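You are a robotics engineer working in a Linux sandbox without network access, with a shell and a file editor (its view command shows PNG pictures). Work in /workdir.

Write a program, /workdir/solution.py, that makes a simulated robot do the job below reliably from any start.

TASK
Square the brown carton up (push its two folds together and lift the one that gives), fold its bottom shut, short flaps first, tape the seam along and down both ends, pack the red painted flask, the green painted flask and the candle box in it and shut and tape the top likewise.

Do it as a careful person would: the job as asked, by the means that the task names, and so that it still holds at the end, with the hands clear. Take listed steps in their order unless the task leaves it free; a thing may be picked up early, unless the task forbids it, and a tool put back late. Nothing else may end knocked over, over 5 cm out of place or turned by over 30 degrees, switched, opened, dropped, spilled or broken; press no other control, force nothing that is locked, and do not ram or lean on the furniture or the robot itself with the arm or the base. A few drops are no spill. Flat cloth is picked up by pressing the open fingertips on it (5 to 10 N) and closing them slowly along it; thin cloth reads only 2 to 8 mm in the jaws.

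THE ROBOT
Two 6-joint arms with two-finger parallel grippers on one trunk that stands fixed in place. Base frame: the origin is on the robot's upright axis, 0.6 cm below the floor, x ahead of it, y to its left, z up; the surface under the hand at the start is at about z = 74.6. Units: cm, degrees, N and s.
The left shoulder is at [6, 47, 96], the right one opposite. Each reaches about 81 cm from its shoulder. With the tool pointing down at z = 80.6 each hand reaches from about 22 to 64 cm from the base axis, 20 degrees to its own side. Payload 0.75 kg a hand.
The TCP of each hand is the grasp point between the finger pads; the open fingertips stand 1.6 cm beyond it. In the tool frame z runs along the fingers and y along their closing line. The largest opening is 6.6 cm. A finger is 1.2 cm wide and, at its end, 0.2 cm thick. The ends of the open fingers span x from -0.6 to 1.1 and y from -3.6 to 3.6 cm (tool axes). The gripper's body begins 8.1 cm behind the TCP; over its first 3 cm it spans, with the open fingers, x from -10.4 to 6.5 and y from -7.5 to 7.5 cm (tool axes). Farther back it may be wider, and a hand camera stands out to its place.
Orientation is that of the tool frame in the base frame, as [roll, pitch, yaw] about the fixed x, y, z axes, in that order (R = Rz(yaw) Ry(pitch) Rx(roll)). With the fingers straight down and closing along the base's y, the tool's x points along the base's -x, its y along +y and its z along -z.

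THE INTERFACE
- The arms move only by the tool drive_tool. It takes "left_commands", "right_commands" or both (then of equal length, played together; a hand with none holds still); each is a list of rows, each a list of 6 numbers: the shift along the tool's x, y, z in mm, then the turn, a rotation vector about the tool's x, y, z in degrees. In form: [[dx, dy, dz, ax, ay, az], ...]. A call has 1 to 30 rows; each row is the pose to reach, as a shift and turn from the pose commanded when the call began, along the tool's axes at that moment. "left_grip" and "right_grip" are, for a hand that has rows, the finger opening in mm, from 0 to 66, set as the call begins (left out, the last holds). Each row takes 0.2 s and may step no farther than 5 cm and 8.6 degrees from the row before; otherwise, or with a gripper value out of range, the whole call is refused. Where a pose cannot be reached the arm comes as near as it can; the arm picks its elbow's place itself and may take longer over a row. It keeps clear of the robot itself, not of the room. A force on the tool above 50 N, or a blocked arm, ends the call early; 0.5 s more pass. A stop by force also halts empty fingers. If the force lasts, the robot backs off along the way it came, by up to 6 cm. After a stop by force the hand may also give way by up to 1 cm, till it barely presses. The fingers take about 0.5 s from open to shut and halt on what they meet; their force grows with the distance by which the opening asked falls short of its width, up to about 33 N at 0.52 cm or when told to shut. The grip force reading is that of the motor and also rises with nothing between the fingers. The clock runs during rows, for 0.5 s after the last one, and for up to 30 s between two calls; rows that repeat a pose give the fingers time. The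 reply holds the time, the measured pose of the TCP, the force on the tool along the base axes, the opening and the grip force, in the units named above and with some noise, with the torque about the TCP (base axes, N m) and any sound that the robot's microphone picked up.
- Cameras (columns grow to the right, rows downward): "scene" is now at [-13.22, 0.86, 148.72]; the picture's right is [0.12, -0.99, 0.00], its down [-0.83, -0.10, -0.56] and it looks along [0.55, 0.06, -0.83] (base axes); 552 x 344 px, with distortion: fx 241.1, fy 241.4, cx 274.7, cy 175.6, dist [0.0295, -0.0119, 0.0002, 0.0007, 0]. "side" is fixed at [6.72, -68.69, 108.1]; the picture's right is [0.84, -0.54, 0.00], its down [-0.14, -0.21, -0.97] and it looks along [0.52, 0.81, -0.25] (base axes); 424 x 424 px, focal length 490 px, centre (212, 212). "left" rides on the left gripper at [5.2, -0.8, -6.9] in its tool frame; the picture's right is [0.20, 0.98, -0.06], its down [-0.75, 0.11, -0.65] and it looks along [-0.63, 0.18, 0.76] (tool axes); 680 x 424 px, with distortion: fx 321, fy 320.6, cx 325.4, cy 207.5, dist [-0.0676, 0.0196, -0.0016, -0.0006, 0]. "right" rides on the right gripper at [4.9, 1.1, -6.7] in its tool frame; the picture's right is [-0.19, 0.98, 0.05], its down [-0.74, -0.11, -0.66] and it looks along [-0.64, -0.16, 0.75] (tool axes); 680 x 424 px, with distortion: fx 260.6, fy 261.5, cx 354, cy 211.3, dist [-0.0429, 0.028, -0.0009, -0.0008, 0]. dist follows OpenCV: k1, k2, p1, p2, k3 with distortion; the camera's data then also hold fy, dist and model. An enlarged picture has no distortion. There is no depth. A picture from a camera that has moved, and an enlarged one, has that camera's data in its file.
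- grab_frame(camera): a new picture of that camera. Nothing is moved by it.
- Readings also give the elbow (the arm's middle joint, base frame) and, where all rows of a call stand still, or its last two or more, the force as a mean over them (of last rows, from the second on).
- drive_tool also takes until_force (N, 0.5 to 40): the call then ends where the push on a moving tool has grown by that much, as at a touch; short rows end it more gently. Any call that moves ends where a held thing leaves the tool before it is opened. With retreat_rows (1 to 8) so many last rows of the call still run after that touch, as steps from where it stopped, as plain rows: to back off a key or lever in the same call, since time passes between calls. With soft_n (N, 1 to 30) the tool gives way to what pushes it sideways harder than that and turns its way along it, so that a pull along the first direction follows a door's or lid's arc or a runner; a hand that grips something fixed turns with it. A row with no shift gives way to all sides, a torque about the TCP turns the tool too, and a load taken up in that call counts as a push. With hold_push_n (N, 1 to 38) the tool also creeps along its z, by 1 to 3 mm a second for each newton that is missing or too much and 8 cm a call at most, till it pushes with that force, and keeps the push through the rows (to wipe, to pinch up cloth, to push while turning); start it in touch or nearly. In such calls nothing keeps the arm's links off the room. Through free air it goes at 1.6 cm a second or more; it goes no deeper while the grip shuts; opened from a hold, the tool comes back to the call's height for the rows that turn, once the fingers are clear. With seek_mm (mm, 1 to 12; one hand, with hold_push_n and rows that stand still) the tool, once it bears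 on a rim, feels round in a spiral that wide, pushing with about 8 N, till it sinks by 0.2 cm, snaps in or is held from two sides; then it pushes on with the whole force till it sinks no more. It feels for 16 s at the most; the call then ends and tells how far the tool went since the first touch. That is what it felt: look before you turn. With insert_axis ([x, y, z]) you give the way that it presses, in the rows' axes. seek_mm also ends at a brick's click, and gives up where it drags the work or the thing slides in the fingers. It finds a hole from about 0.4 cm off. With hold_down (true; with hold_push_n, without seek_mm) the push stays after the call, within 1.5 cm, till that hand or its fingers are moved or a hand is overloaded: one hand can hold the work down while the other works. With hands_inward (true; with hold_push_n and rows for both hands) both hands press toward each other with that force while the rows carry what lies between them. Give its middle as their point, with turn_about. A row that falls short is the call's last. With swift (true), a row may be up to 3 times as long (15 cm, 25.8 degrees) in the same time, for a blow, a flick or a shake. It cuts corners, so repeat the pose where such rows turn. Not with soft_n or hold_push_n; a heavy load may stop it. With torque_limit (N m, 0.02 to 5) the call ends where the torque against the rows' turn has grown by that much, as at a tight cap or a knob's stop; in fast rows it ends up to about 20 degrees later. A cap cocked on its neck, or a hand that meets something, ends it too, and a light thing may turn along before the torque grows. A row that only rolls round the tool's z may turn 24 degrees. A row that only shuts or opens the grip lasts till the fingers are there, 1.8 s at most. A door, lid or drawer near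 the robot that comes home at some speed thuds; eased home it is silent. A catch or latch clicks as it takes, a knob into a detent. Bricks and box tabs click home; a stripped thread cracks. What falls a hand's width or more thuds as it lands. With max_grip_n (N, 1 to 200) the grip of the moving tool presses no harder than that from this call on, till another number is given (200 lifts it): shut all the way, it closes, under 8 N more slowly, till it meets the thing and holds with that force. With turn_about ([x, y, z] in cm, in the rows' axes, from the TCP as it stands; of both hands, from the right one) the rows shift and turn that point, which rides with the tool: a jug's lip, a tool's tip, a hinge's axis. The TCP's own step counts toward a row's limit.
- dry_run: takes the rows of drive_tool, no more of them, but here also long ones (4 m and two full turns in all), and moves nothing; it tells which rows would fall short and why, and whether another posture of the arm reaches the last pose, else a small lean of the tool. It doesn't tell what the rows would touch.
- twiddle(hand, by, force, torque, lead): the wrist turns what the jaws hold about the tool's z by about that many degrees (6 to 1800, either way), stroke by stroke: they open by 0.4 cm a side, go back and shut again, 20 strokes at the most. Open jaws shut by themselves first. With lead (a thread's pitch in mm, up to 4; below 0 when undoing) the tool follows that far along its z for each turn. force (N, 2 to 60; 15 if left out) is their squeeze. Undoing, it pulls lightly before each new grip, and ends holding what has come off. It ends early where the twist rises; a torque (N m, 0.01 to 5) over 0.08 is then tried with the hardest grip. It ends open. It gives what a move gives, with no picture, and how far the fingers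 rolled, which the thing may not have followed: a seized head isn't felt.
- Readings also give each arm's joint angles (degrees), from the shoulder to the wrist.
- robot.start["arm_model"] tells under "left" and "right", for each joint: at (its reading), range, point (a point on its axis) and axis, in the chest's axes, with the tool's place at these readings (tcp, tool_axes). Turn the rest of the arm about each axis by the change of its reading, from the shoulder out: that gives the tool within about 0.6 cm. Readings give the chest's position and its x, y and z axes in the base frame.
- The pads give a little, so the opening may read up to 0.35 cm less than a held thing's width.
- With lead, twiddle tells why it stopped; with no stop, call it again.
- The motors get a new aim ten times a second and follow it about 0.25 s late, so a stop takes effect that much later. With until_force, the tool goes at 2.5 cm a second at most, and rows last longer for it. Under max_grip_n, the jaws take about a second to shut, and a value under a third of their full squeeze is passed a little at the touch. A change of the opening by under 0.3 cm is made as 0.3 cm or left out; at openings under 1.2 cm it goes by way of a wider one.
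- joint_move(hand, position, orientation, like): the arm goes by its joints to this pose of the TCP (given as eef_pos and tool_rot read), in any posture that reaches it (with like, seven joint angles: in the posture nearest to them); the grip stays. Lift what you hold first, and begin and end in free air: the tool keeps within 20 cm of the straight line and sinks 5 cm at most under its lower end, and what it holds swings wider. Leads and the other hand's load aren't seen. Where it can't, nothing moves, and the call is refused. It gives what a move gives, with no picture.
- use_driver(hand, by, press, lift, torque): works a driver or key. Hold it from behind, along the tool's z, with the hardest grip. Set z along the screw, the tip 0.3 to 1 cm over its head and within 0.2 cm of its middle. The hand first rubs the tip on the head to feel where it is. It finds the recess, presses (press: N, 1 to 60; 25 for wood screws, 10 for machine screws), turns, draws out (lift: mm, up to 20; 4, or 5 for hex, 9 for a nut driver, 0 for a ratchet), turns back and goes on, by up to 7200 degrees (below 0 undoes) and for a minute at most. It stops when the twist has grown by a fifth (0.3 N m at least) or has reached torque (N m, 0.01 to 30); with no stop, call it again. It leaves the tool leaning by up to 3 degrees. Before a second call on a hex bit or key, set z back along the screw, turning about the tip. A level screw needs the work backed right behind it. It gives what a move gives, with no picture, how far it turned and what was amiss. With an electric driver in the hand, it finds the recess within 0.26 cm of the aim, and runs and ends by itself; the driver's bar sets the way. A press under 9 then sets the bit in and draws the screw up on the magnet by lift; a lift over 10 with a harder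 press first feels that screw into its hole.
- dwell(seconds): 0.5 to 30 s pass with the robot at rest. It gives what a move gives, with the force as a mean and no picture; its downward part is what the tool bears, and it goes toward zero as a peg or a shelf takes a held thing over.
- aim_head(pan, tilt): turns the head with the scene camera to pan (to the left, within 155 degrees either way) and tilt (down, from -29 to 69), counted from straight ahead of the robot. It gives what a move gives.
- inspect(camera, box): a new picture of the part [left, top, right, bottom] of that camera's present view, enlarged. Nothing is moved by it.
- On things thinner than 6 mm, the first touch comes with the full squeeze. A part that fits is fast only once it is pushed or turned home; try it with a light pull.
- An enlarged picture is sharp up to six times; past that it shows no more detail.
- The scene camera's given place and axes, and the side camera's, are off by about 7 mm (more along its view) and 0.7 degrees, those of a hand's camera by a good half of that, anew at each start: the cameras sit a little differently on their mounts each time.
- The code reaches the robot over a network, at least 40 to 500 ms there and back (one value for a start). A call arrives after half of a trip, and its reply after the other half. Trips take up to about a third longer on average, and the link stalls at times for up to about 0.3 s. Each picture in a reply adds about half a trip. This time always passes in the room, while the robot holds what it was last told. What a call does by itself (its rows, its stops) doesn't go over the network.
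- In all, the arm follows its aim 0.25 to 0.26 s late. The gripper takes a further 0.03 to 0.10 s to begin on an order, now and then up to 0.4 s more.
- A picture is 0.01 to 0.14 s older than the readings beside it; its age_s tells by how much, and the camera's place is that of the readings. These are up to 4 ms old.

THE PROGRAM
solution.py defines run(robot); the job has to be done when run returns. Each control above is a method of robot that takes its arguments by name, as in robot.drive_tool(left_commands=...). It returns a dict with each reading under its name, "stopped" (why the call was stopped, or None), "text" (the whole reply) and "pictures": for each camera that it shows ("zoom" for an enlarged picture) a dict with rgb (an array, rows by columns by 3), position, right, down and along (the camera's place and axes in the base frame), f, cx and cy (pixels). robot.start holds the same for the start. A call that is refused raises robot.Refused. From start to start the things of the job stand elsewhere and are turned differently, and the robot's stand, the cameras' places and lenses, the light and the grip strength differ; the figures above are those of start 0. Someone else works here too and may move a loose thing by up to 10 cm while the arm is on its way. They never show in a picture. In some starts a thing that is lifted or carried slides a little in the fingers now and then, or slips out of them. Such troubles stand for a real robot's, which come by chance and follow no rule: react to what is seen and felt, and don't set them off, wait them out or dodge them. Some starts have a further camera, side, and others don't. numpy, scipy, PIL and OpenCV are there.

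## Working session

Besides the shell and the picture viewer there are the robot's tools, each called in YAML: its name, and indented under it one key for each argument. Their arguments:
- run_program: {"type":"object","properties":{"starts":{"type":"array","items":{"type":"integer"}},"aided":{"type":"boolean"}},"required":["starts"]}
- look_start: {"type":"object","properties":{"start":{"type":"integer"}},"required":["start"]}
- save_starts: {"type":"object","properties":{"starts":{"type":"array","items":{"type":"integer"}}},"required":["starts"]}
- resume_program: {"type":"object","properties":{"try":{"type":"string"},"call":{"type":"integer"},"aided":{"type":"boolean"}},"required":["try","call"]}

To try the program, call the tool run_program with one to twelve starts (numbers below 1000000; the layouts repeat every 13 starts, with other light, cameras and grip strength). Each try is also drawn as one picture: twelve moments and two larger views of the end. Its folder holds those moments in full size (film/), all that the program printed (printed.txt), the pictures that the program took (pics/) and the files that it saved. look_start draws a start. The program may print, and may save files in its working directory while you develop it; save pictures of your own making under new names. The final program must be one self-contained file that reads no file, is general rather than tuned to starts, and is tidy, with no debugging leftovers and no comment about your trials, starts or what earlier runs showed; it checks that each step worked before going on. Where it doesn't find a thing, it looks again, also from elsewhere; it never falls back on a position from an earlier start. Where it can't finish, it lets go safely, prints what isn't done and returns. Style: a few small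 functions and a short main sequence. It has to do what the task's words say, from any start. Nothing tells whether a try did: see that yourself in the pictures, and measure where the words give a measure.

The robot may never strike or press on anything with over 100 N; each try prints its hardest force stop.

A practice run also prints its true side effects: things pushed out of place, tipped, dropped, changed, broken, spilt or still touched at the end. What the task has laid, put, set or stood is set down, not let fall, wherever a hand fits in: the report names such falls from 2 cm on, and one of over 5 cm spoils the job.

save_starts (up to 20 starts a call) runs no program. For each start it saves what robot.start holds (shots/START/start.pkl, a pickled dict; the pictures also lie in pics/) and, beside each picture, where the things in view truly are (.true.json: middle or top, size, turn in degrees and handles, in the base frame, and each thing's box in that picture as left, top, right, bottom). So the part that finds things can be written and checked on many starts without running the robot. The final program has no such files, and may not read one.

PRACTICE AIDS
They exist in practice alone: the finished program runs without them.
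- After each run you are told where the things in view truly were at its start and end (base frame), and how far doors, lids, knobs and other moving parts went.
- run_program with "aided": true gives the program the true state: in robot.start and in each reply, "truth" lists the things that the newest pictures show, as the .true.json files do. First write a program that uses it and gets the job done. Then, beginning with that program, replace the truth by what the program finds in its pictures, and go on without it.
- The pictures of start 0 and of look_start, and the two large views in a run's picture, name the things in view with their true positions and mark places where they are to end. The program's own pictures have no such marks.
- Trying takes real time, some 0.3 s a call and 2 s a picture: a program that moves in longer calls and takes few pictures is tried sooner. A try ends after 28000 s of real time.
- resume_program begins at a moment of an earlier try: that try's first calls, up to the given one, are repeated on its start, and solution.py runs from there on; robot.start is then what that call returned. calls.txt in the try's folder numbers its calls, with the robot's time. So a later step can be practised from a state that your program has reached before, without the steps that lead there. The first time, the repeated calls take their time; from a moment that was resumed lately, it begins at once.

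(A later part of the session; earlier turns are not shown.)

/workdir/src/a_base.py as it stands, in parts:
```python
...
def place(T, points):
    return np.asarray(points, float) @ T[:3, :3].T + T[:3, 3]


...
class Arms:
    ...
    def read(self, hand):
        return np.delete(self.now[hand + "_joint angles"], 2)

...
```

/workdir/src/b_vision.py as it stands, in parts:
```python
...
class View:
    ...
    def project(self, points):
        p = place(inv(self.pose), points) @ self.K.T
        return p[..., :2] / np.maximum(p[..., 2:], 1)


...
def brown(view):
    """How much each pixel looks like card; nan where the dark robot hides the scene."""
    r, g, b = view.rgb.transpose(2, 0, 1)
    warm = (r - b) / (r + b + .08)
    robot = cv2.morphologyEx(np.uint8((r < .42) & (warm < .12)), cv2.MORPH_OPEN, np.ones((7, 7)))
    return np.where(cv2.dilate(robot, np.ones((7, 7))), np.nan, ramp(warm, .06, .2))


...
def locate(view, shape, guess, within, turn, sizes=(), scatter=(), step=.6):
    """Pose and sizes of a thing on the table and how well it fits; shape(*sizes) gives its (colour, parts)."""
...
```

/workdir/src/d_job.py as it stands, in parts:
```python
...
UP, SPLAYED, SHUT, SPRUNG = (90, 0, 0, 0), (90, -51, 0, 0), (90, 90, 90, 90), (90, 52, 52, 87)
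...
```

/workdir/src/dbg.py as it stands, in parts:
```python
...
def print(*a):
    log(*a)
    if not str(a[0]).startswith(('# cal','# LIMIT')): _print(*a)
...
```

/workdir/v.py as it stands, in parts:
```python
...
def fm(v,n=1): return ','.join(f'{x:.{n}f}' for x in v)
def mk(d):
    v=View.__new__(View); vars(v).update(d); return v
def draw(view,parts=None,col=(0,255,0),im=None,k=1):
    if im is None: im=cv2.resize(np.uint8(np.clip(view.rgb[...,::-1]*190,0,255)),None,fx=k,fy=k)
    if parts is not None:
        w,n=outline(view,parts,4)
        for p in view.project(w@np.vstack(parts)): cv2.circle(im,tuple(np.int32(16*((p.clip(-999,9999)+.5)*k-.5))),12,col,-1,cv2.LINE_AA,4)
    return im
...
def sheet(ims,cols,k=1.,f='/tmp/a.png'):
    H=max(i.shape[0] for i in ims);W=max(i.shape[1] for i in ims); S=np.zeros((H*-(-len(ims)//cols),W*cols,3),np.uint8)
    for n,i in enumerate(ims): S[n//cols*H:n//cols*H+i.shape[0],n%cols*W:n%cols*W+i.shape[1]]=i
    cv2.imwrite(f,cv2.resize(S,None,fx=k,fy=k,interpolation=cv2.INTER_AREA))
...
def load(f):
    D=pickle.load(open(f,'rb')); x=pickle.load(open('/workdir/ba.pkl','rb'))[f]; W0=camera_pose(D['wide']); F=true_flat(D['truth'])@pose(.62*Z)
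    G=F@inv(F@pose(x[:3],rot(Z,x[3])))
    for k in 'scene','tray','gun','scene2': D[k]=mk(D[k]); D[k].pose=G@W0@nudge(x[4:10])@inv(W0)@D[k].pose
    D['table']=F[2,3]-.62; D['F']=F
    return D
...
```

```bash
cd /workdir && cat src/dbg.py; cat lg.sh rg.sh last.sh ed.py
```

```text
# ---- debugging
import pickle,os,json
np.set_printoptions(precision=2,suppress=True,linewidth=200)
def fm(v,n=1): return ','.join('-' if x is None else f'{x:.{n}f}' for x in v) if v is not None else 'None'
def dproject(pic,P):
    P=np.atleast_2d(P)-pic['position']; z=P@pic['along']
    return np.c_[pic['cx']+pic['f']*(P@pic['right'])/z,pic['cy']+pic['f']*(P@pic['down'])/z]
LIM=set(); MARGIN={}; BASE=0; STATE=None; STATES={}; KEEP={}
class Spy:
    def __init__(s,robot):
        s.snd=""; s.robot=robot; s.start=robot.start; s.Refused=robot.Refused; s.truth={}; s.pics={}; s.note(robot.start); s.arms=None; s.n=BASE; s.snd=''
    def note(s,r):
        for t in r.get('truth') or []: s.truth[t['name'].replace('brown carton ','')]=t
        s.pics.update(r.get('pictures',{}))
        if r.get('stopped'): log('  STOPPED',s.n,r['stopped'][:130])
        for l in r['text'].split('\n'):
            if l.startswith('heard'): s.snd=getattr(s,'snd','')+l[6:]
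            elif not l.startswith(('time_s','left_','right_','chest','head pan','left joints','right joints')) and 'of its own' not in l and not l.startswith(('stopped in','stops so')) and l.strip() not in('','taken') and l not in LIM: LIM.add(l); print('  TXT',s.n,l.replace('approached as far as the arm can','')[:150])
        return r
    def __getattr__(s,n):
        def f(**k):
            s.n+=1
            if n=='joint_move' and s.arms and abs(s.arms.read(k['hand'])+s.arms.arm[k['hand']].zero-s.arms.arm[k['hand']].goal).max()>.1: log('  jm',k['hand'],s.n,fm(s.arms.read(k['hand'])+s.arms.arm[k['hand']].zero-s.arms.arm[k['hand']].goal))
            r=s.note(getattr(s.robot,n)(**k))
            if s.arms:
                STATES[s.n]=pickle.dumps(({h:vars(a) for h,a in s.arms.arm.items()},keep()))
                pickle.dump(STATES,open('states.pkl','wb'))
            return r
        return f
    def zoom(s,cam,P,rad):
        if cam not in s.pics or cam in SIDE:
            try: s.grab_frame(camera=cam)
            except s.Refused: return s.zoom('scene',P,rad)
        pic=s.pics[cam]; u,v=dproject(pic,np.array(P,float))[0]; H,W=pic['rgb'].shape[:2]
        r=rad*pic['f']/((np.array(P)-pic['position'])@pic['along'])
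        try: return s.inspect(camera=cam,box=[max(0,int(u-r*W/H)),max(0,int(v-r)),min(W,int(u+r*W/H)),min(H,int(v+r))])['pictures']['zoom']
        except s.Refused: pass
_drive=Arms.drive
def drive(self,rows,**k):
    for h,w in rows.items():
        Q=np.array([self.arm[h].goal]+[q for q,f in w])-self.arm[h].zero
        m=np.minimum(Q-LOW,HIGH-Q); i=m.min(1).argmin()
        import traceback; st=[t for t in traceback.extract_stack() if t.filename.endswith('solution.py') or 'solution' in t.filename]
        if len(st)>1: key=(st[1].name,h); o=MARGIN.get(key,np.full(7,999.)); MARGIN[key]=np.minimum(o,np.r_[m.min(0),abs(Q[:,4]).min()])
        if m.min()<3 or abs(np.diff(Q,axis=0)).max()>25:
            if (st[1].name,h) not in LIM: LIM.add((st[1].name,h)); print('# LIMIT',h,fm(Q[i],0),'jump %.0f'%abs(np.diff(Q,axis=0)).max(),st[1].name,st[1].line[:60])
    return _drive(self,rows,**k)
Arms.drive=drive
ZOOM=['side',np.array([41,-3,88.]),22]
def dbg(tag,pic=True):
    s=SPY; a=s.arms
    if pic and ZOOM[0]:
        p=s.zoom(*ZOOM)
        if p: im=p['rgb'][...,::-1].copy(); cv2.putText(im,tag,(4,20),0,.7,(0,0,255),2); cv2.imwrite(f'd{s.n:04d}.jpg',im)
    t=s.truth; c=t.get('brown carton',{})
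    parts=['C '+fm(c.get('centre'))+f" {c.get('yaw')} {c.get('tilt')}",'W'+fm([t.get('right wall',{}).get('now')],0),*[m[0]+fm([t.get(f'{n} {m} flap',{}).get('now') for n in('left','right','front','back')],0).replace('-0','0') for m in('bottom','top')],*[h[0]+fm(a.miss(h)) for h in SIDE],slip()]
    log(f'{tag} [{s.n}]',*[p for p in parts if p not in getattr(dbg,'last',[])],s.snd); s.snd=''; dbg.last=parts
def real_force(h='right'):
    a=SPY.arms; arm=a.arm[h]; p=place(a.at(h),arm.point)-SHOULDER[h]
    return (inverse(h,arm.sent,arm.goal[4]<0)[0]-a.read(h)[0])*STIFF[0]/norm(p[:2])
def slip():
    a=SPY.arms; g=SPY.truth.get('red tape gun')
    if not(g and a.arm['right'].load>3): return ''
    M=inv(a.at('right')@inv(JOB.gun.grip))
    d=place(M,g['centre'])-place(M,g['handles'][0]); return 'slip '+fm(place(M,g['centre']))+f" {heading(d)-11.5:.0f} g{a.opening('right')}"
def true_carton():
    s=SPY; s.truth={k:v for k,v in s.truth.items() if 'wall' not in k and 'flap' not in k and k!='brown carton'}; s.grab_frame(camera='scene'); t=s.truth
    for f in('first.pkl','last.pkl')[os.path.exists('first.pkl'):]: pickle.dump(dict(s.arms.now,truth=list(t.values()),pictures=s.pics),open(f,'wb'))
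    th=[t[n]['now'] if n!='back wall' else 180-t[n]['now'] for n in('left wall','right wall','back wall') if n in t]; th=th[0] if th else 90
    e=np.array([cosd(th),0,sind(th)]); r=10*X+.18*np.array([sind(th),0,-cosd(th)])
    W={'front':-7.5*e-.18*Z,'back':7.5*e+.18*Z,'right':r,'left':-r}; A=[];B=[]
    if 'brown carton' in t: A.append(W['front']); B.append(t['brown carton']['centre'])
    for n,w in W.items():
        if n+' wall' in t: A.append(w); B.append(t[n+' wall']['centre'])
        for m,k in(('top',1),('bottom',-1)):
            if f'{n} {m} flap' in t: A.append(w+k*Y*(4.2 if n in('left','right') else 4.55)); B.append(t[f'{n} {m} flap']['pivot'])
    A=np.array(A); B=np.array(B); R=Rotation.align_vectors(B-B.mean(0),A-A.mean(0))[0].as_matrix()
    return pose(B.mean(0)-R@A.mean(0),R),th
def true_box():
    C,th=true_carton(); yaw=160+wrap(heading(C[:3,0])-160,180)
    return pose(C[:3,3]+4.55*Z,rot(Z,yaw))
def true_item(n):
    SPY.grab_frame(camera='scene'); t=[v for k,v in SPY.truth.items() if k.startswith(n)][0]
    return pose(t['centre'],rot(Z,t['yaw'])),t['size'][1]
def items_in(box):
    log('  items',*[f"{k[:3]} {fm(place(inv(box),v['centre']))} {wrap(v['yaw']-heading(box[:3,1]),180):.0f} {v['tilt']};" for k,v in SPY.truth.items() if 'flask' in k or 'candle' in k])
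def begin(robot,zero=None):
    global SPY
    SPY=Spy(robot); arms=SPY.arms=Arms(SPY)
    if zero:
        for h in SIDE: arms.arm[h].zero=np.array(zero[h]); arms.restart(h)
    if STATE:
        a,k=pickle.loads(STATE); KEEP.update(k)
        for h in SIDE: vars(arms.arm[h]).update(a[h])
    else:
        for h in SIDE: arms.anchor(h)
    return arms
DQ2={'left':[-.2,.4,-.5,1.8,-.8,-5.2],'right':[.1,.4,-.5,-.6,.8,1.9]}
SKIP=0
def quiet():
    SPY.aim_head(pan=150,tilt=-20)
    try:
        if not JOB.gun.arm.load and norm(SPY.arms.goal('right')[:3,3]-[32,-40,108])<1: SPY.arms.fly(right=pose([45,-62,122],rot(Z,-30)@rot(Y,-100)@DOWN@rot(Z,150)),step=4)
    except Exception: pass
SEEN=[]
def seen(name,view,shape,T,found,share):
    im=None
    for c,parts in shape(*found):
        if im is None: im=np.uint8(np.clip(view.rgb[...,::-1]*190,0,255)).copy()
        parts=[place(T,p) for p in parts]; w,n=outline(view,parts,4)
        for p in view.project(w@np.vstack(parts)): cv2.circle(im,tuple(np.int32(16*p.clip(-999,9999))),10,(255,255,0),-1,cv2.LINE_AA,4)
    cv2.imwrite(f'd{SPY.n:04d}s.jpg',im); pickle.dump(dict(view=dict(vars(view),rgb=np.float16(view.rgb)),T=T,name=name,found=found,truth=SPY.truth),open(f'v{SPY.n:04d}.pkl','wb'))
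    log(f'# {name} [{SPY.n}] {fm(T[:3,3])} {heading(T[:3,0]):.0f} ({fm(found,0 if len(found)>1 else 2)}) s{share:.2f}')
def get_eyes(arms):
    eyes=Eyes(arms)
    if 'eyes' in KEEP: eyes.error=KEEP['eyes']
    KEEP['eyes']=eyes.error
    return eyes

JOB=None; _print=print
def log(*a):
    with open('log.txt','a') as f: _print(*a,file=f)
def print(*a):
    log(*a)
    if not str(a[0]).startswith(('# cal','# LIMIT')): _print(*a)
def keep():
    return dict({k:v for k,v in vars(JOB).items() if k not in('arms','eyes','gun','troubles')},error=JOB.eyes.error,grip=JOB.gun.grip,home=JOB.gun.home) if JOB else {}
def make_job(robot):
    global SPY,JOB
    SPY=Spy(robot); an=Arms.anchor
    if STATE: Arms.anchor=lambda *a:0
    job=Job(SPY); Arms.anchor=an; job.at=0; job.tries=0
    if STATE:
        a,k=pickle.loads(STATE); job.eyes.error=k.pop('error'); job.gun.grip=k.pop('grip',None); job.gun.home=k.pop('home',None); vars(job).update(k)
        for h in SIDE: vars(job.arms.arm[h]).update(a[h])
    JOB=job; SPY.arms=job.arms
    return job

def inhand():
    SPY.grab_frame(camera='left'); T=SPY.arms.at('left'); t=min([v for k,v in SPY.truth.items() if 'flask' in k or 'candle' in k],key=lambda v:norm(v['centre']-T[:3,3]))
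    return f"in {fm(place(inv(T),t['centre']))} tilt {t['tilt']} low {t['foot_top_z'][0]-JOB.spot[2,3]:.1f}"
import traceback
def why(e): return f"{SPY.n} "+'>'.join(t.name for t in traceback.extract_tb(e.__traceback__)[1:6])+' '+str(e)[:70]
def failed(e):
    print('FAILED',why(e)); dbg('failed'); failed.n=getattr(failed,'n',0)+1
    if failed.n>6: raise RuntimeError('too many')
FINE=0
def tray():
    SPY.zoom('scene',SPY.arms.goal('left')[:3,3],14); p=SPY.pics['zoom']; cv2.imwrite(f'd{SPY.n:04d}t.jpg',p['rgb'][...,::-1])
    parts=[f"{k[:1]} {fm(v['centre'])} {v['yaw']:.0f} t{v['tilt']};" for k,v in sorted(SPY.truth.items()) if 'flask' in k or 'candle' in k or 'tray' in k]
    log('  tray',SPY.n,*[p for p in parts if p not in getattr(tray,'last',[])],'miss',fm(SPY.arms.miss('left'))); tray.last=parts
def steps(arms,way):
    if FINE:
        for T in way: arms.move(left=T,step=.5,turn=3.); tray()
    else: arms.move(left=way,step=.5,turn=3.); tray()
def mark(t): log('==',t,SPY.n)
#!/bin/bash
# lg.sh [run] [n]: tail of a run's log
d=$(ls -d /workdir/runs/${1}* | sort -V | tail -1); cut -c1-190 $d/log.txt | tail -${2:-60}
#!/bin/bash
# rg.sh run from to [width]: log lines between two call numbers
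python3 - "$@" <<'P'
import sys,glob,re
n=0;a,b=int(sys.argv[2]),int(sys.argv[3]);w=int((sys.argv+['150'])[4])
for l in open(glob.glob(f'/workdir/runs/{sys.argv[1]}*/log.txt')[0]):
    m=re.search(r'\[(\d+)\]|^(?:FAILED|  STOPPED|  tray) (\d+)',l)
    if m: n=int(m[1] or m[2])
    if a<=n<=b: print(re.sub(r'(?<![\d])0\.','.',l.rstrip()).replace('.0 90','')[:w])
P
#!/bin/bash
# last.sh cols scale [glob] [run]: montage of a run's debug pictures into /tmp/a.png
d=$(ls -d /workdir/runs/${4}* | sort -V | tail -1)
python3 /workdir/mont.py /tmp/a.png $1 $2 $(eval ls $d/${3:-d*.jpg} | sort -V)
def sub(f,*pairs):
    f='/workdir/src/'+f+'.py'; s=open(f).read()
    for a,b in pairs:
        assert a in s,(f,a); s=s.replace(a,b)
    open(f,'w').write(s)
def span(f,a,b,new):
    f='/workdir/src/'+f+'.py'; s=open(f).read(); i=s.index(a); j=s.index(b,i+1) if b else len(s)
    open(f,'w').write(s[:i]+new+s[j:])
```

```bash
cd /workdir && cat v.py | head -40; ls runs | tail -22; cat > /tmp/lst.py <<'E'
import glob,pickle,numpy as np
n=0
for f in sorted(glob.glob('/workdir/runs/09*/v*.pkl')):
    d=pickle.load(open(f,'rb'))
    if d['name']=='box': n+=1
print(n)
E
python3 /tmp/lst.py; df -h /workdir | tail -1
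```

```text
import sys,glob,pickle,time,json
exec(''.join(open(f).read() for f in sorted(glob.glob('/workdir/src/[a-f]_*.py'))))
np.set_printoptions(precision=2,suppress=True,linewidth=200)
def fm(v,n=1): return ','.join(f'{x:.{n}f}' for x in v)
def mk(d):
    v=View.__new__(View); vars(v).update(d); return v
def draw(view,parts=None,col=(0,255,0),im=None,k=1):
    if im is None: im=cv2.resize(np.uint8(np.clip(view.rgb[...,::-1]*190,0,255)),None,fx=k,fy=k)
    if parts is not None:
        w,n=outline(view,parts,4)
        for p in view.project(w@np.vstack(parts)): cv2.circle(im,tuple(np.int32(16*((p.clip(-999,9999)+.5)*k-.5))),12,col,-1,cv2.LINE_AA,4)
    return im
def grey(a): return cv2.cvtColor(np.uint8(np.clip(np.nan_to_num(a,nan=.3)*200,0,255)),cv2.COLOR_GRAY2BGR)
def sheet(ims,cols,k=1.,f='/tmp/a.png'):
    H=max(i.shape[0] for i in ims);W=max(i.shape[1] for i in ims); S=np.zeros((H*-(-len(ims)//cols),W*cols,3),np.uint8)
    for n,i in enumerate(ims): S[n//cols*H:n//cols*H+i.shape[0],n%cols*W:n%cols*W+i.shape[1]]=i
    cv2.imwrite(f,cv2.resize(S,None,fx=k,fy=k,interpolation=cv2.INTER_AREA))
CAL=sorted(glob.glob('/workdir/runs/06[89]*/cal.pkl'))
def true_flat(t):
    n=[k for k in('brown carton','left wall','back wall') if k in t][0]
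    a=[v for k,v in t.items() if k in('brown carton','inside top')][0]['yaw']
    f=[np.array(t[k]['centre']) for k in('left bottom flap','back bottom flap','left top flap','back top flap')]; a=heading(f[1]+f[3]-f[0]-f[2])
    return pose(t['brown carton']['centre']+rot(Z,a)@[7.5,0,-.18],rot(Z,a))
def load(f):
    D=pickle.load(open(f,'rb')); x=pickle.load(open('/workdir/ba.pkl','rb'))[f]; W0=camera_pose(D['wide']); F=true_flat(D['truth'])@pose(.62*Z)
    G=F@inv(F@pose(x[:3],rot(Z,x[3])))
    for k in 'scene','tray','gun','scene2': D[k]=mk(D[k]); D[k].pose=G@W0@nudge(x[4:10])@inv(W0)@D[k].pose
    D['table']=F[2,3]-.62; D['F']=F
    return D
def tp(t): return pose(t['centre'],rot(Z,t['yaw']))
def shot_truth(n):
    t={}
    for f in glob.glob(f'/workdir/shots/{n}/pics/*.true.json'):
        d=json.load(open(f)); d=d if isinstance(d,list) else [v for v in d.values() if isinstance(v,list)][0]
        for v in d: t[v['name'].replace('brown carton ','')]=v
    for f in glob.glob('/workdir/runs/*/cal.pkl'):
        if int(f.split('start')[1].split('/')[0])==n: t={**pickle.load(open(f,'rb'))['truth'],**t}
    return t
085_start8
086_start8
087_start8
088_start13
088_start14
088_start15
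088_start16
088_start17
089_start14
089_start17
089_start18
089_start19
090_start17
090_start18
090_start20
090_start22
091_start22
092_start22
093_start18
093_start20
093_start23
093_start25
92
/dev/vda        252G  4.4G   77G   6% /
```

```bash
cd /workdir && cat > /tmp/hyp.py <<'E'
exec(open('/workdir/v.py').read())
def cover(view,colour,parts):
    m=np.zeros(colour.shape,np.uint8)
    for p in parts: cv2.fillConvexPoly(m,cv2.convexHull(np.int32(view.project(p))),1)
    rim=cv2.dilate(m,np.ones((25,25)))-m
    return np.nanmean(colour[m>0]),np.nanmean(colour[rim>0]),np.nansum(2*colour[m>0]-1)/1e3
H=[UP,SPLAYED,(90,-51,0,55),(90,-51,45,85),(90,45,0,55),SPRUNG,SHUT]
ims=[]
for f in sorted(glob.glob('/workdir/runs/093_start2[35]/v*.pkl')):
    d=pickle.load(open(f,'rb'))
    if d['name']!='box': continue
    v=mk(d['view']); v.rgb=np.float32(v.rgb); t=d['truth']; m='bottom' if d['T'][2,3]>87 else 'top'
    tr=[t.get(f'{n} {m} flap',{}).get('now') for n in('left','right','front','back')]
    shape=partial(box_shape,0 if m=='bottom' else 90)
    print(f[-22:],m,tr,fm(d['found'],0),fm(cover(v,brown(v),[place(d['T'],p) for p in shape(*d['found'])[0][1]]),2))
    ims.append(draw(v,[place(d['T'],p) for p in shape(*d['found'])[0][1]]))
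sheet(ims,6,.36)
E
python3 /tmp/hyp.py
```

```text
/093_start23/v0125.pkl bottom [0.1, 0.2, 0.8, 0.2] 91,-0,3,-2 0.98,0.19,59.45
/093_start23/v0166.pkl bottom [90.0, 90.0, 90.3, 90.3] 90,90,90,90 0.98,0.08,34.91
/093_start23/v0223.pkl bottom [90.0, 90.0, 90.3, 90.3] 89,50,50,87 0.94,0.08,44.64
/093_start23/v0234.pkl bottom [90.0, 90.0, 90.3, 90.3] 89,51,50,87 0.94,0.08,44.61
/093_start23/v0255.pkl bottom [90.0, 90.0, 90.3, 90.3] 90,90,90,90 0.97,0.06,34.34
/093_start23/v0312.pkl bottom [90.0, 90.0, 90.3, 90.3] 90,90,90,90 0.98,0.06,46.82
/093_start23/v0319.pkl bottom [90.0, 90.0, 90.3, 90.3] 90,90,90,90 0.98,0.06,46.82
/093_start23/v0337.pkl bottom [89.9, 89.9, 90.2, 90.2] 92,90,91,90 0.97,0.15,45.47
/093_start23/v0341.pkl top [0.0, -0.0, 0.6, -0.5] 92,0,3,3 0.98,0.14,49.87
/093_start23/v0355.pkl top [0.0, -0.0, -0.3, -50.8] 93,-50,1,2 0.98,0.12,55.21
/093_start23/v0395.pkl top [0.0, -0.0, -0.3, -50.8] 92,-51,2,1 0.98,0.10,55.41
/093_start23/v0424.pkl top [0.0, -0.0, 1.2, -50.7] 92,-50,3,2 0.98,0.15,55.29
/093_start23/v0437.pkl top [1.5, -0.0, 1.2, -50.7] 92,-51,3,1 0.98,0.10,55.01
/093_start23/v0450.pkl top [1.5, -0.0, 1.2, -50.7] 92,-50,3,1 0.98,0.17,54.76
/093_start25/v0125.pkl bottom [0.1, 0.2, 0.8, -0.1] 91,-1,2,-1 0.98,0.13,58.97
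/093_start25/v0166.pkl bottom [90.0, 90.0, 90.3, 90.3] 92,90,90,90 0.93,0.01,33.20
/093_start25/v0221.pkl bottom [90.0, 90.0, 90.3, 90.3] 92,90,88,90 0.98,0.02,46.80
/093_start25/v0228.pkl bottom [90.0, 90.0, 90.3, 90.3] 92,90,88,90 0.98,0.02,46.81
/093_start25/v0246.pkl bottom [89.9, 89.9, 90.2, 90.2] 90,90,90,90 0.97,0.05,45.48
/093_start25/v0250.pkl top [-0.0, -0.0, 0.9, -0.2] 90,-0,3,2 0.98,0.02,51.09
/093_start25/v0264.pkl top [-0.0, -0.0, -0.5, -53.5] 90,-53,1,1 0.98,0.02,56.75
/093_start25/v0303.pkl top [-0.0, -0.0, -0.5, -53.5] 90,-53,1,2 0.98,0.03,55.75
/093_start25/v0340.pkl top [-1.4, -0.0, -0.5, -53.5] 90,-53,1,1 0.98,0.03,54.69
/093_start25/v0375.pkl top [-1.4, -0.0, -0.5, -53.5] 90,-53,1,1 0.93,0.03,48.82
/093_start25/v0417.pkl top [60.3, 58.2, 4.0, -13.3] 89,90,90,90 0.85,0.25,16.69
/093_start25/v0472.pkl top [60.0, 58.1, 4.0, -13.3] 90,90,90,90 0.93,0.32,34.35
/093_start25/v0491.pkl top [58.5, 58.0, 3.9, -12.2] 90,90,90,90 0.94,0.24,33.13
/093_start25/v0511.pkl top [58.5, 58.0, 4.2, -11.5] 89,90,90,90 0.94,0.23,31.81
```

View /tmp/a.png

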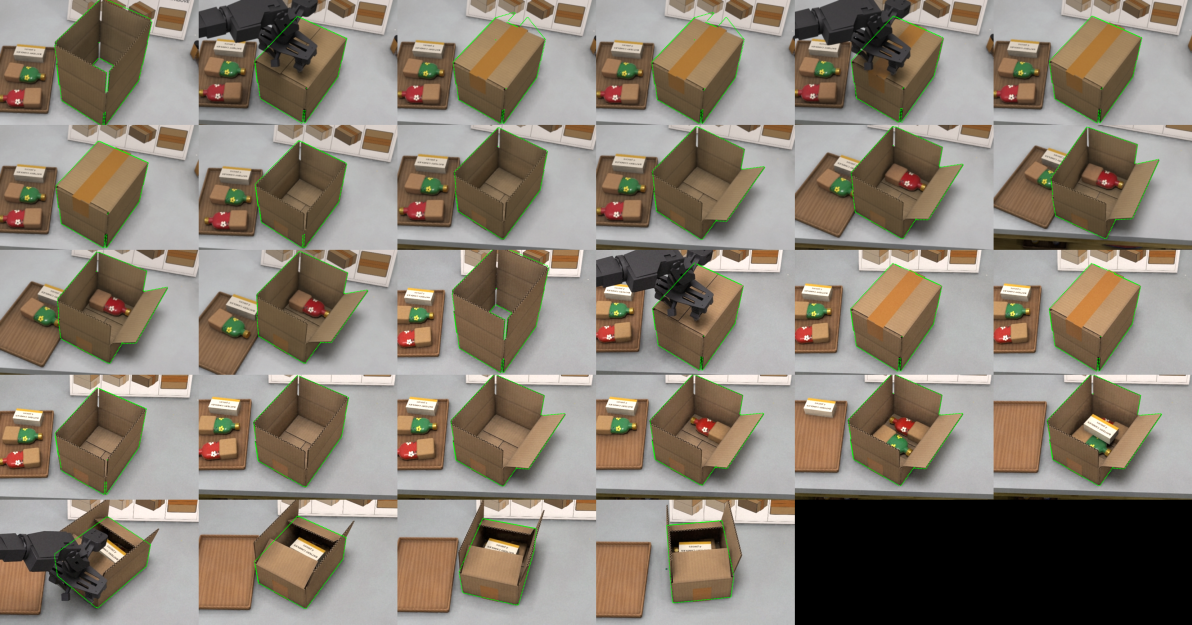

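```bash
cd /workdir && cat > /tmp/hyp.py <<'E'
exec(open('/workdir/v.py').read())
def cover(view,colour,parts):
    m=np.zeros(colour.shape,np.uint8)
    for p in parts: cv2.fillConvexPoly(m,cv2.convexHull(np.int32(view.project(p))),1)
    rim=cv2.dilate(m,np.ones((25,25)))-m
    return np.nanmean(colour[m>0]),np.nanmean(colour[rim>0]),np.nansum(2*colour[m>0]-1)/1e3
H=[UP,SPLAYED,(90,-51,0,55),(90,-10,0,55),(90,-51,45,85),(90,0,45,85),SPRUNG,SHUT]
for f in ['23/v0166','23/v0223','23/v0312','23/v0341','23/v0424','25/v0166','25/v0375','25/v0417','25/v0472','25/v0491','25/v0511']:
    d=pickle.load(open(f'/workdir/runs/093_start{f}.pkl','rb'))
    v=mk(d['view']); v.rgb=np.float32(v.rgb); t=d['truth']; m='bottom' if d['T'][2,3]>87 else 'top'
    shape=partial(box_shape,0 if m=='bottom' else 90); t0=time.time(); out=[]
    for i,h in enumerate(H):
        T,s,sh=locate(v,shape,d['T'],6,24,h,[4,8,8,3],1)
        c=cover(v,brown(v),[place(T,p) for p in shape(*s)[0][1]])
        out.append((c[2],f'{i}:{fm(s[1:],0)} s{sh:.2f} {c[0]:.2f} {c[1]:.2f} {c[2]:.1f}'.replace('0.','.')))
    print(f,fm([t.get(f'{n} {m} flap',{}).get('now') for n in('back','front','left')],0),f'{time.time()-t0:.0f}s','|'.join(o for _,o in sorted(out)[::-1][:3]))
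E
python3 /tmp/hyp.py
```

```text
23/v0166 90,90,90 2s 7:90,90,90 s.84 .98 .08 34.9|3:-13,-3,55 s.63 .95 .15 34.2|5:-0,45,85 s.76 .95 .09 33.8
23/v0223 90,90,90 2s 7:90,90,90 s.75 .98 .08 46.5|5:0,49,85 s.64 .95 .11 44.8|6:51,50,87 s.67 .94 .08 44.6
23/v0312 90,90,90 2s 7:90,90,90 s.76 .98 .06 46.8|5:-0,50,85 s.64 .95 .09 45.2|6:52,50,87 s.70 .94 .07 44.9
23/v0341 -0,1,0 2s 0:0,3,3 s.81 .98 .14 49.8|1:-51,1,3 s.55 .89 .13 44.4|3:-1,3,55 s.63 .99 .31 44.2
23/v0424 -51,1,0 2s 1:-50,3,1 s.80 .98 .15 55.3|2:-51,3,55 s.59 .98 .32 48.7|0:6,3,3 s.59 .98 .36 48.3
25/v0166 90,90,90 2s 7:90,90,90 s.97 .93 .01 33.2|5:0,45,85 s.86 .91 .03 32.2|3:-10,-2,55 s.69 .90 .03 32.0
25/v0375 -54,-0,-1 2s 1:-53,1,1 s.91 .93 .03 48.8|0:5,1,2 s.72 .93 .23 43.3|2:-53,1,55 s.73 .93 .20 42.2
25/v0417 -13,4,60 2s 3:-14,6,55 s.99 .87 .07 22.2|2:-51,5,55 s.76 .82 .10 2.0|5:-14,45,85 s.79 .84 .19 16.7
25/v0472 -13,4,60 2s 3:-14,5,55 s.80 .93 .14 4.7|2:-39,6,55 s.62 .90 .16 38.9|4:-50,45,85 s.40 .92 .49 35.1
25/v0491 -12,4,58 2s 3:-12,5,55 s.91 .93 .06 36.4|7:90,90,90 s.74 .94 .24 33.1|5:-12,45,85 s.60 .92 .21 32.5
25/v0511 -12,4,58 2s 3:-10,3,55 s.91 .94 .05 36.9|5:-10,45,85 s.77 .92 .09 35.8|0:-10,1,0 s.71 .82 .10 32.1
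```

```bash
cd /workdir && for r in 093_start25 093_start18 093_start20 093_start23 090_start17; do echo $r; grep -hE "^(short 90|long 1|both flat|straddle)" runs/$r/log.txt | sed -E 's/ (C [^ ]+ [^ ]+ [^ ]+|W[^ ]+|b[0-9,-]+|t[0-9,-]+)//g; s/\[[0-9]+\]//; s/([ ,lr-])0\./\1./g' | tr -s ' ' | tr '\n' '|' | cut -c1-900; echo; done
```

```text
093_start25
short 90 l-.0,.0,-.6 r-.3,.1,-.5 |long 1 l-.2,-.4,-.0 r-.3,.1,-.6 |long 1 flat l-.1,-.1,-.2 r-.3,.0,-.7 |both flat l-.3,-.3,-.1 r.1,.2,.4 |straddle l-.4,-.2,.1 |short 90 r-.2,-.0,-.4 |long 1 l.0,.1,-.2 r-.2,-.1,-.6 |long 1 flat l-.6,.2,-.6 r1.8,-1.9,-.8 |both flat l-.2,.2,-.6 r-.4,-.2,-.7 |straddle l-.8,1.5,-3.1 r-.4,-.7,-1.9 |long 1 flat l-.7,.6,-2.1 r.1,-.1,-.1 |long 1 flat l-.3,.4,-1.7 r.1,-.0,-.1 |long 1 flat l-.5,.5,-1.9 r-.0,-.2,.3 |

093_start18
short 90 r-.2,-.0,-.5 |long 1 l.2,-.0,.0 r-.2,-.1,-.6 |long 1 flat l.3,.2,-.1 |both flat l-.1,-.3,-.1 r-.1,.3,.2 |straddle l-.4,-.3,.1 |short 90 l.1,.2,-.3 r.0,-.1,-.4 |long 1 l.1,.2,-.2 r.0,-.2,-.6 |long 1 flat l.2,.4,-.1 |both flat r.1,.2,.1 |straddle l-.5,-.4,.2 |

093_start20
short 90 l.1,-.1,-.5 r.0,-.2,-.5 |long 1 l-.2,-.4,-.0 r.1,-.1,-.6 |long 1 flat l-.0,-.1,-.2 |both flat l-.3,-.4,-.3 r.2,.2,.4 |straddle l-.3,-.3,-.0 r.1,.2,.3 |short 90 r.2,-.5,-.4 |long 1 l.1,-.0,-.3 r.2,-.5,-.6 |long 1 flat l.1,.1,-.2 r.2,-.5,-.7 |both flat l.1,.0,-.2 r.3,.2,.3 |straddle l-.4,-.3,-.0 |long 1 flat l-.5,.1,-.2 r-.2,.0,-.1 snap|both flat l-.4,.1,-.2 r.1,.3,.3 |straddle l-.2,.2,-.0 r.0,.3,.4 |long 1 flat l-.5,.1,-.2 r.0,.1,-.1 snap|both flat l-.5,.2,-.2 r.2,.1,.3 |straddle l-.2,.2,.1 |long 1 flat l-.5,.1,-.2 r.0,.0,-.1 snap|both flat l-.4,.1,-.2 r.2,.2,.4 |straddle l-.3,.2,.1 r.3,.2,.4 |

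093_start23
short 90 l.0,.1,-.6 r-.2,.1,-.5 |long 1 l-.1,-.3,.0 r-.3,.1,-.6 |long 1 flat l.0,-.1,-.2 |both flat l-.2,-.4,-.2 r.0,.3,.3 |straddle l-.4,-.3,.1 |long 1 flat l-.3,-.2,-.1 r-.1,.1,.1 |both flat l-.5,-.5,-.2 r.1,.2,.3 |straddle l-.4,-.2,.2 |

090_start17
short 90 l.1,.0,-.6 r-.3,.1,-.5 |long 1 l.0,-.3,-.1 r-.3,-.0,-.7 |long 1 flat l.1,-.1,-.0 |both flat l-.1,-.4,-.1 r-.0,.1,.2 |straddle l-.2,-.2,.1 |short 90 r-.1,-.1,-.3 |long 1 l-.0,-.1,-.1 r-.1,-.1,-.7 |long 1 flat l.1,.2,-.1 |both flat l.0,.0,-.1 r.1,.3,.2 |straddle l-.4,-.4,.2 r.2,.3,.1 |
```

```bash
cd /workdir && ./rg.sh 093_start20 400 560 170 | grep -E "roll|FAILED|tape gun|corner|cut|tape " | cut -c1-170
```

```text
== tape 427
# tape gun [429] 48.0,-36.0,76.2 33 () s.93
# tape gun-.5,.0,-.1,.1,5.6,-.2 [438] 57.6,-13.6,100.8 54 () s.76
roll -12,-0,-8 0 felt 2.1,-.0,.0 miss .1,-.1,.2 F 5.4 [446] r-.1,.1,.2 slip .3,.6,.4 5 g2.32  rip rip, rip
roll -6,1,-15 0 felt .0,.0,.7 miss .1,-.0,-.0 F 1.2 [452] r-.1,.1,-.0 slip .6,.3,.2 1 g2.19
# tape gun-.3,.0,.1,.1,3.5,-.1 [454] 55.8,-12.3,97.9 130 () s.97
roll -6,1,-15 0 felt .0,.0,.2 miss -.1,.1,-.1 F 1.5 [457] r.0,-.1,-.1 slip .2,.2,.4 -0 g2.19  rip rip, rip
roll -3,1,-15 0 felt .0,.0,.2 miss -.1,.0,-.0 F 1.1 [458] r.1,-.1,-.0 slip .2,.2,.3 0 g2.19  rip
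roll 0,1,-15 0 felt .0,.0,.2 miss -.0,.0,-.1 F 1.1 [459] r.0,-.0,-.1 slip .2,.1,.3 0 g2.19  rip
roll 3,1,-15 0 felt .0,.0,.1 miss -.0,.0,-.1 F 1.3 [465] l-.1,-.0,.4 r-.0,-.0,-.1 slip .0,.2,.3 0 g2.19  rip
roll 6,1,-15 0 felt .0,.0,.1 miss -.1,-.0,.0 F 1.6 [466] r.1,-.0,.0 slip .1,.2,.2 0 g2.19  rip
roll 9,1,-15 0 felt .0,.0,.1 miss -.0,.2,-.1 F 1.4 [467] r-.1,-.2,-.1 slip .0,.2,.2 0 g2.19  rip
corner [472] l-.0,-.0,.4 r-.1,.0,.3 slip .1,.1,-.0 0 g2.21
FAILED 478 shut>tape>roll>press the roller does not bear on the box
== tape 515
# tape gun [517] 48.1,-36.2,76.2 37 () s.91
# tape gun-.6,.0,-.2,.0,6.0,-.2 [526] 57.7,-13.8,100.6 51 () s.72
roll -12,-0,-8 0 felt 2.8,-.0,.0 miss .3,-.0,-.0 F 5.4 [534] C 45.4,3.0,77.9 -35 l-.2,.1,.0 r-.3,.2,-.0 slip .2,.7,.3 7 g2.35  rip snap, rip snap, rip, rip
FAILED 540 shut>tape>roll>press the roller does not bear on the box
```

```bash
cd /workdir && for r in 093_start25 093_start18 093_start20 093_start23 090_start17 089_start19 089_start14; do echo -n "$r: "; grep -hE "^(roll (-?12|9),|corner)" runs/$r/log.txt | sed -E 's/^roll (-?[0-9]+),[^ ]+ [^ ]+ felt ([^,]+),.*F ([^ ]+).*slip [^ ]+ (-?[0-9]+) g([0-9.]+).*/\1:f\2 F\3 \4° \5/; s/^corner.*g([0-9.]+).*/c\1/; s/^9:.* //' | cut -c1-30| tr '\n' '|' | cut -c1-420; echo; done
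```

```text
093_start25: -12:f0.2 F4.9 0° 2.21|2.17|c2.17|12:f-0.5 F-5.9 -3° 2.21|-12:f2.9 F5.5 -0° 2.21|-12:f3.5 F6.9 2° 2.25|-12:f2.8 F6.1 0° 2.21|-12:f3.2 F5.2 1° 2.21|

093_start18: -12:f0.3 F5.2 1° 2.19|2.19|c2.19|12:f-0.5 F-5.4 -2° 2.19|-12:f0.4 F5.2 1° 2.19|2.18|c2.18|12:f-0.6 F-5.7 -2° 2.19|

093_start20: -12:f1.2 F5.7 2° 2.27|2.21|c2.21|12:f0.5 F-5.6 -0° 2.24|-12:f2.1 F5.4 5° 2.32|2.19|c2.21|-12:f2.8 F5.4 7° 2.35|

093_start23: -12:f0.1 F5.1 0° 2.2|2.17|c2.17|12:f-0.6 F-6.3 -3° 2.2|-12:f0.3 F5.2 0° 2.2|roll 9,1,-15 0 felt 0.0,0.0,-0|c2.17|12:f-0.8 F-6.0 -4° 2.2|

090_start17: -12:f0.2 F5.0 1° 2.2|2.18|c2.18|12:f-0.4 F-5.7 -2° 2.2|-12:f0.1 F5.1 0° 2.2|2.18|c2.18|12:f-0.4 F-5.7 -2° 2.2|

089_start19: -12:f0.5 F5.0 1° 2.2|2.19|c2.19|12:f-0.7 F-5.9 -4° 2.22|-12:f0.5 F5.5 1° 2.2|2.19|c2.19|12:f-0.8 F-5.9 -3° 2.2|

089_start14: -12:f0.6 F5.1 0° 2.22|2.18|c2.18|12:f-0.9 F-5.9 -4° 2.26|
```

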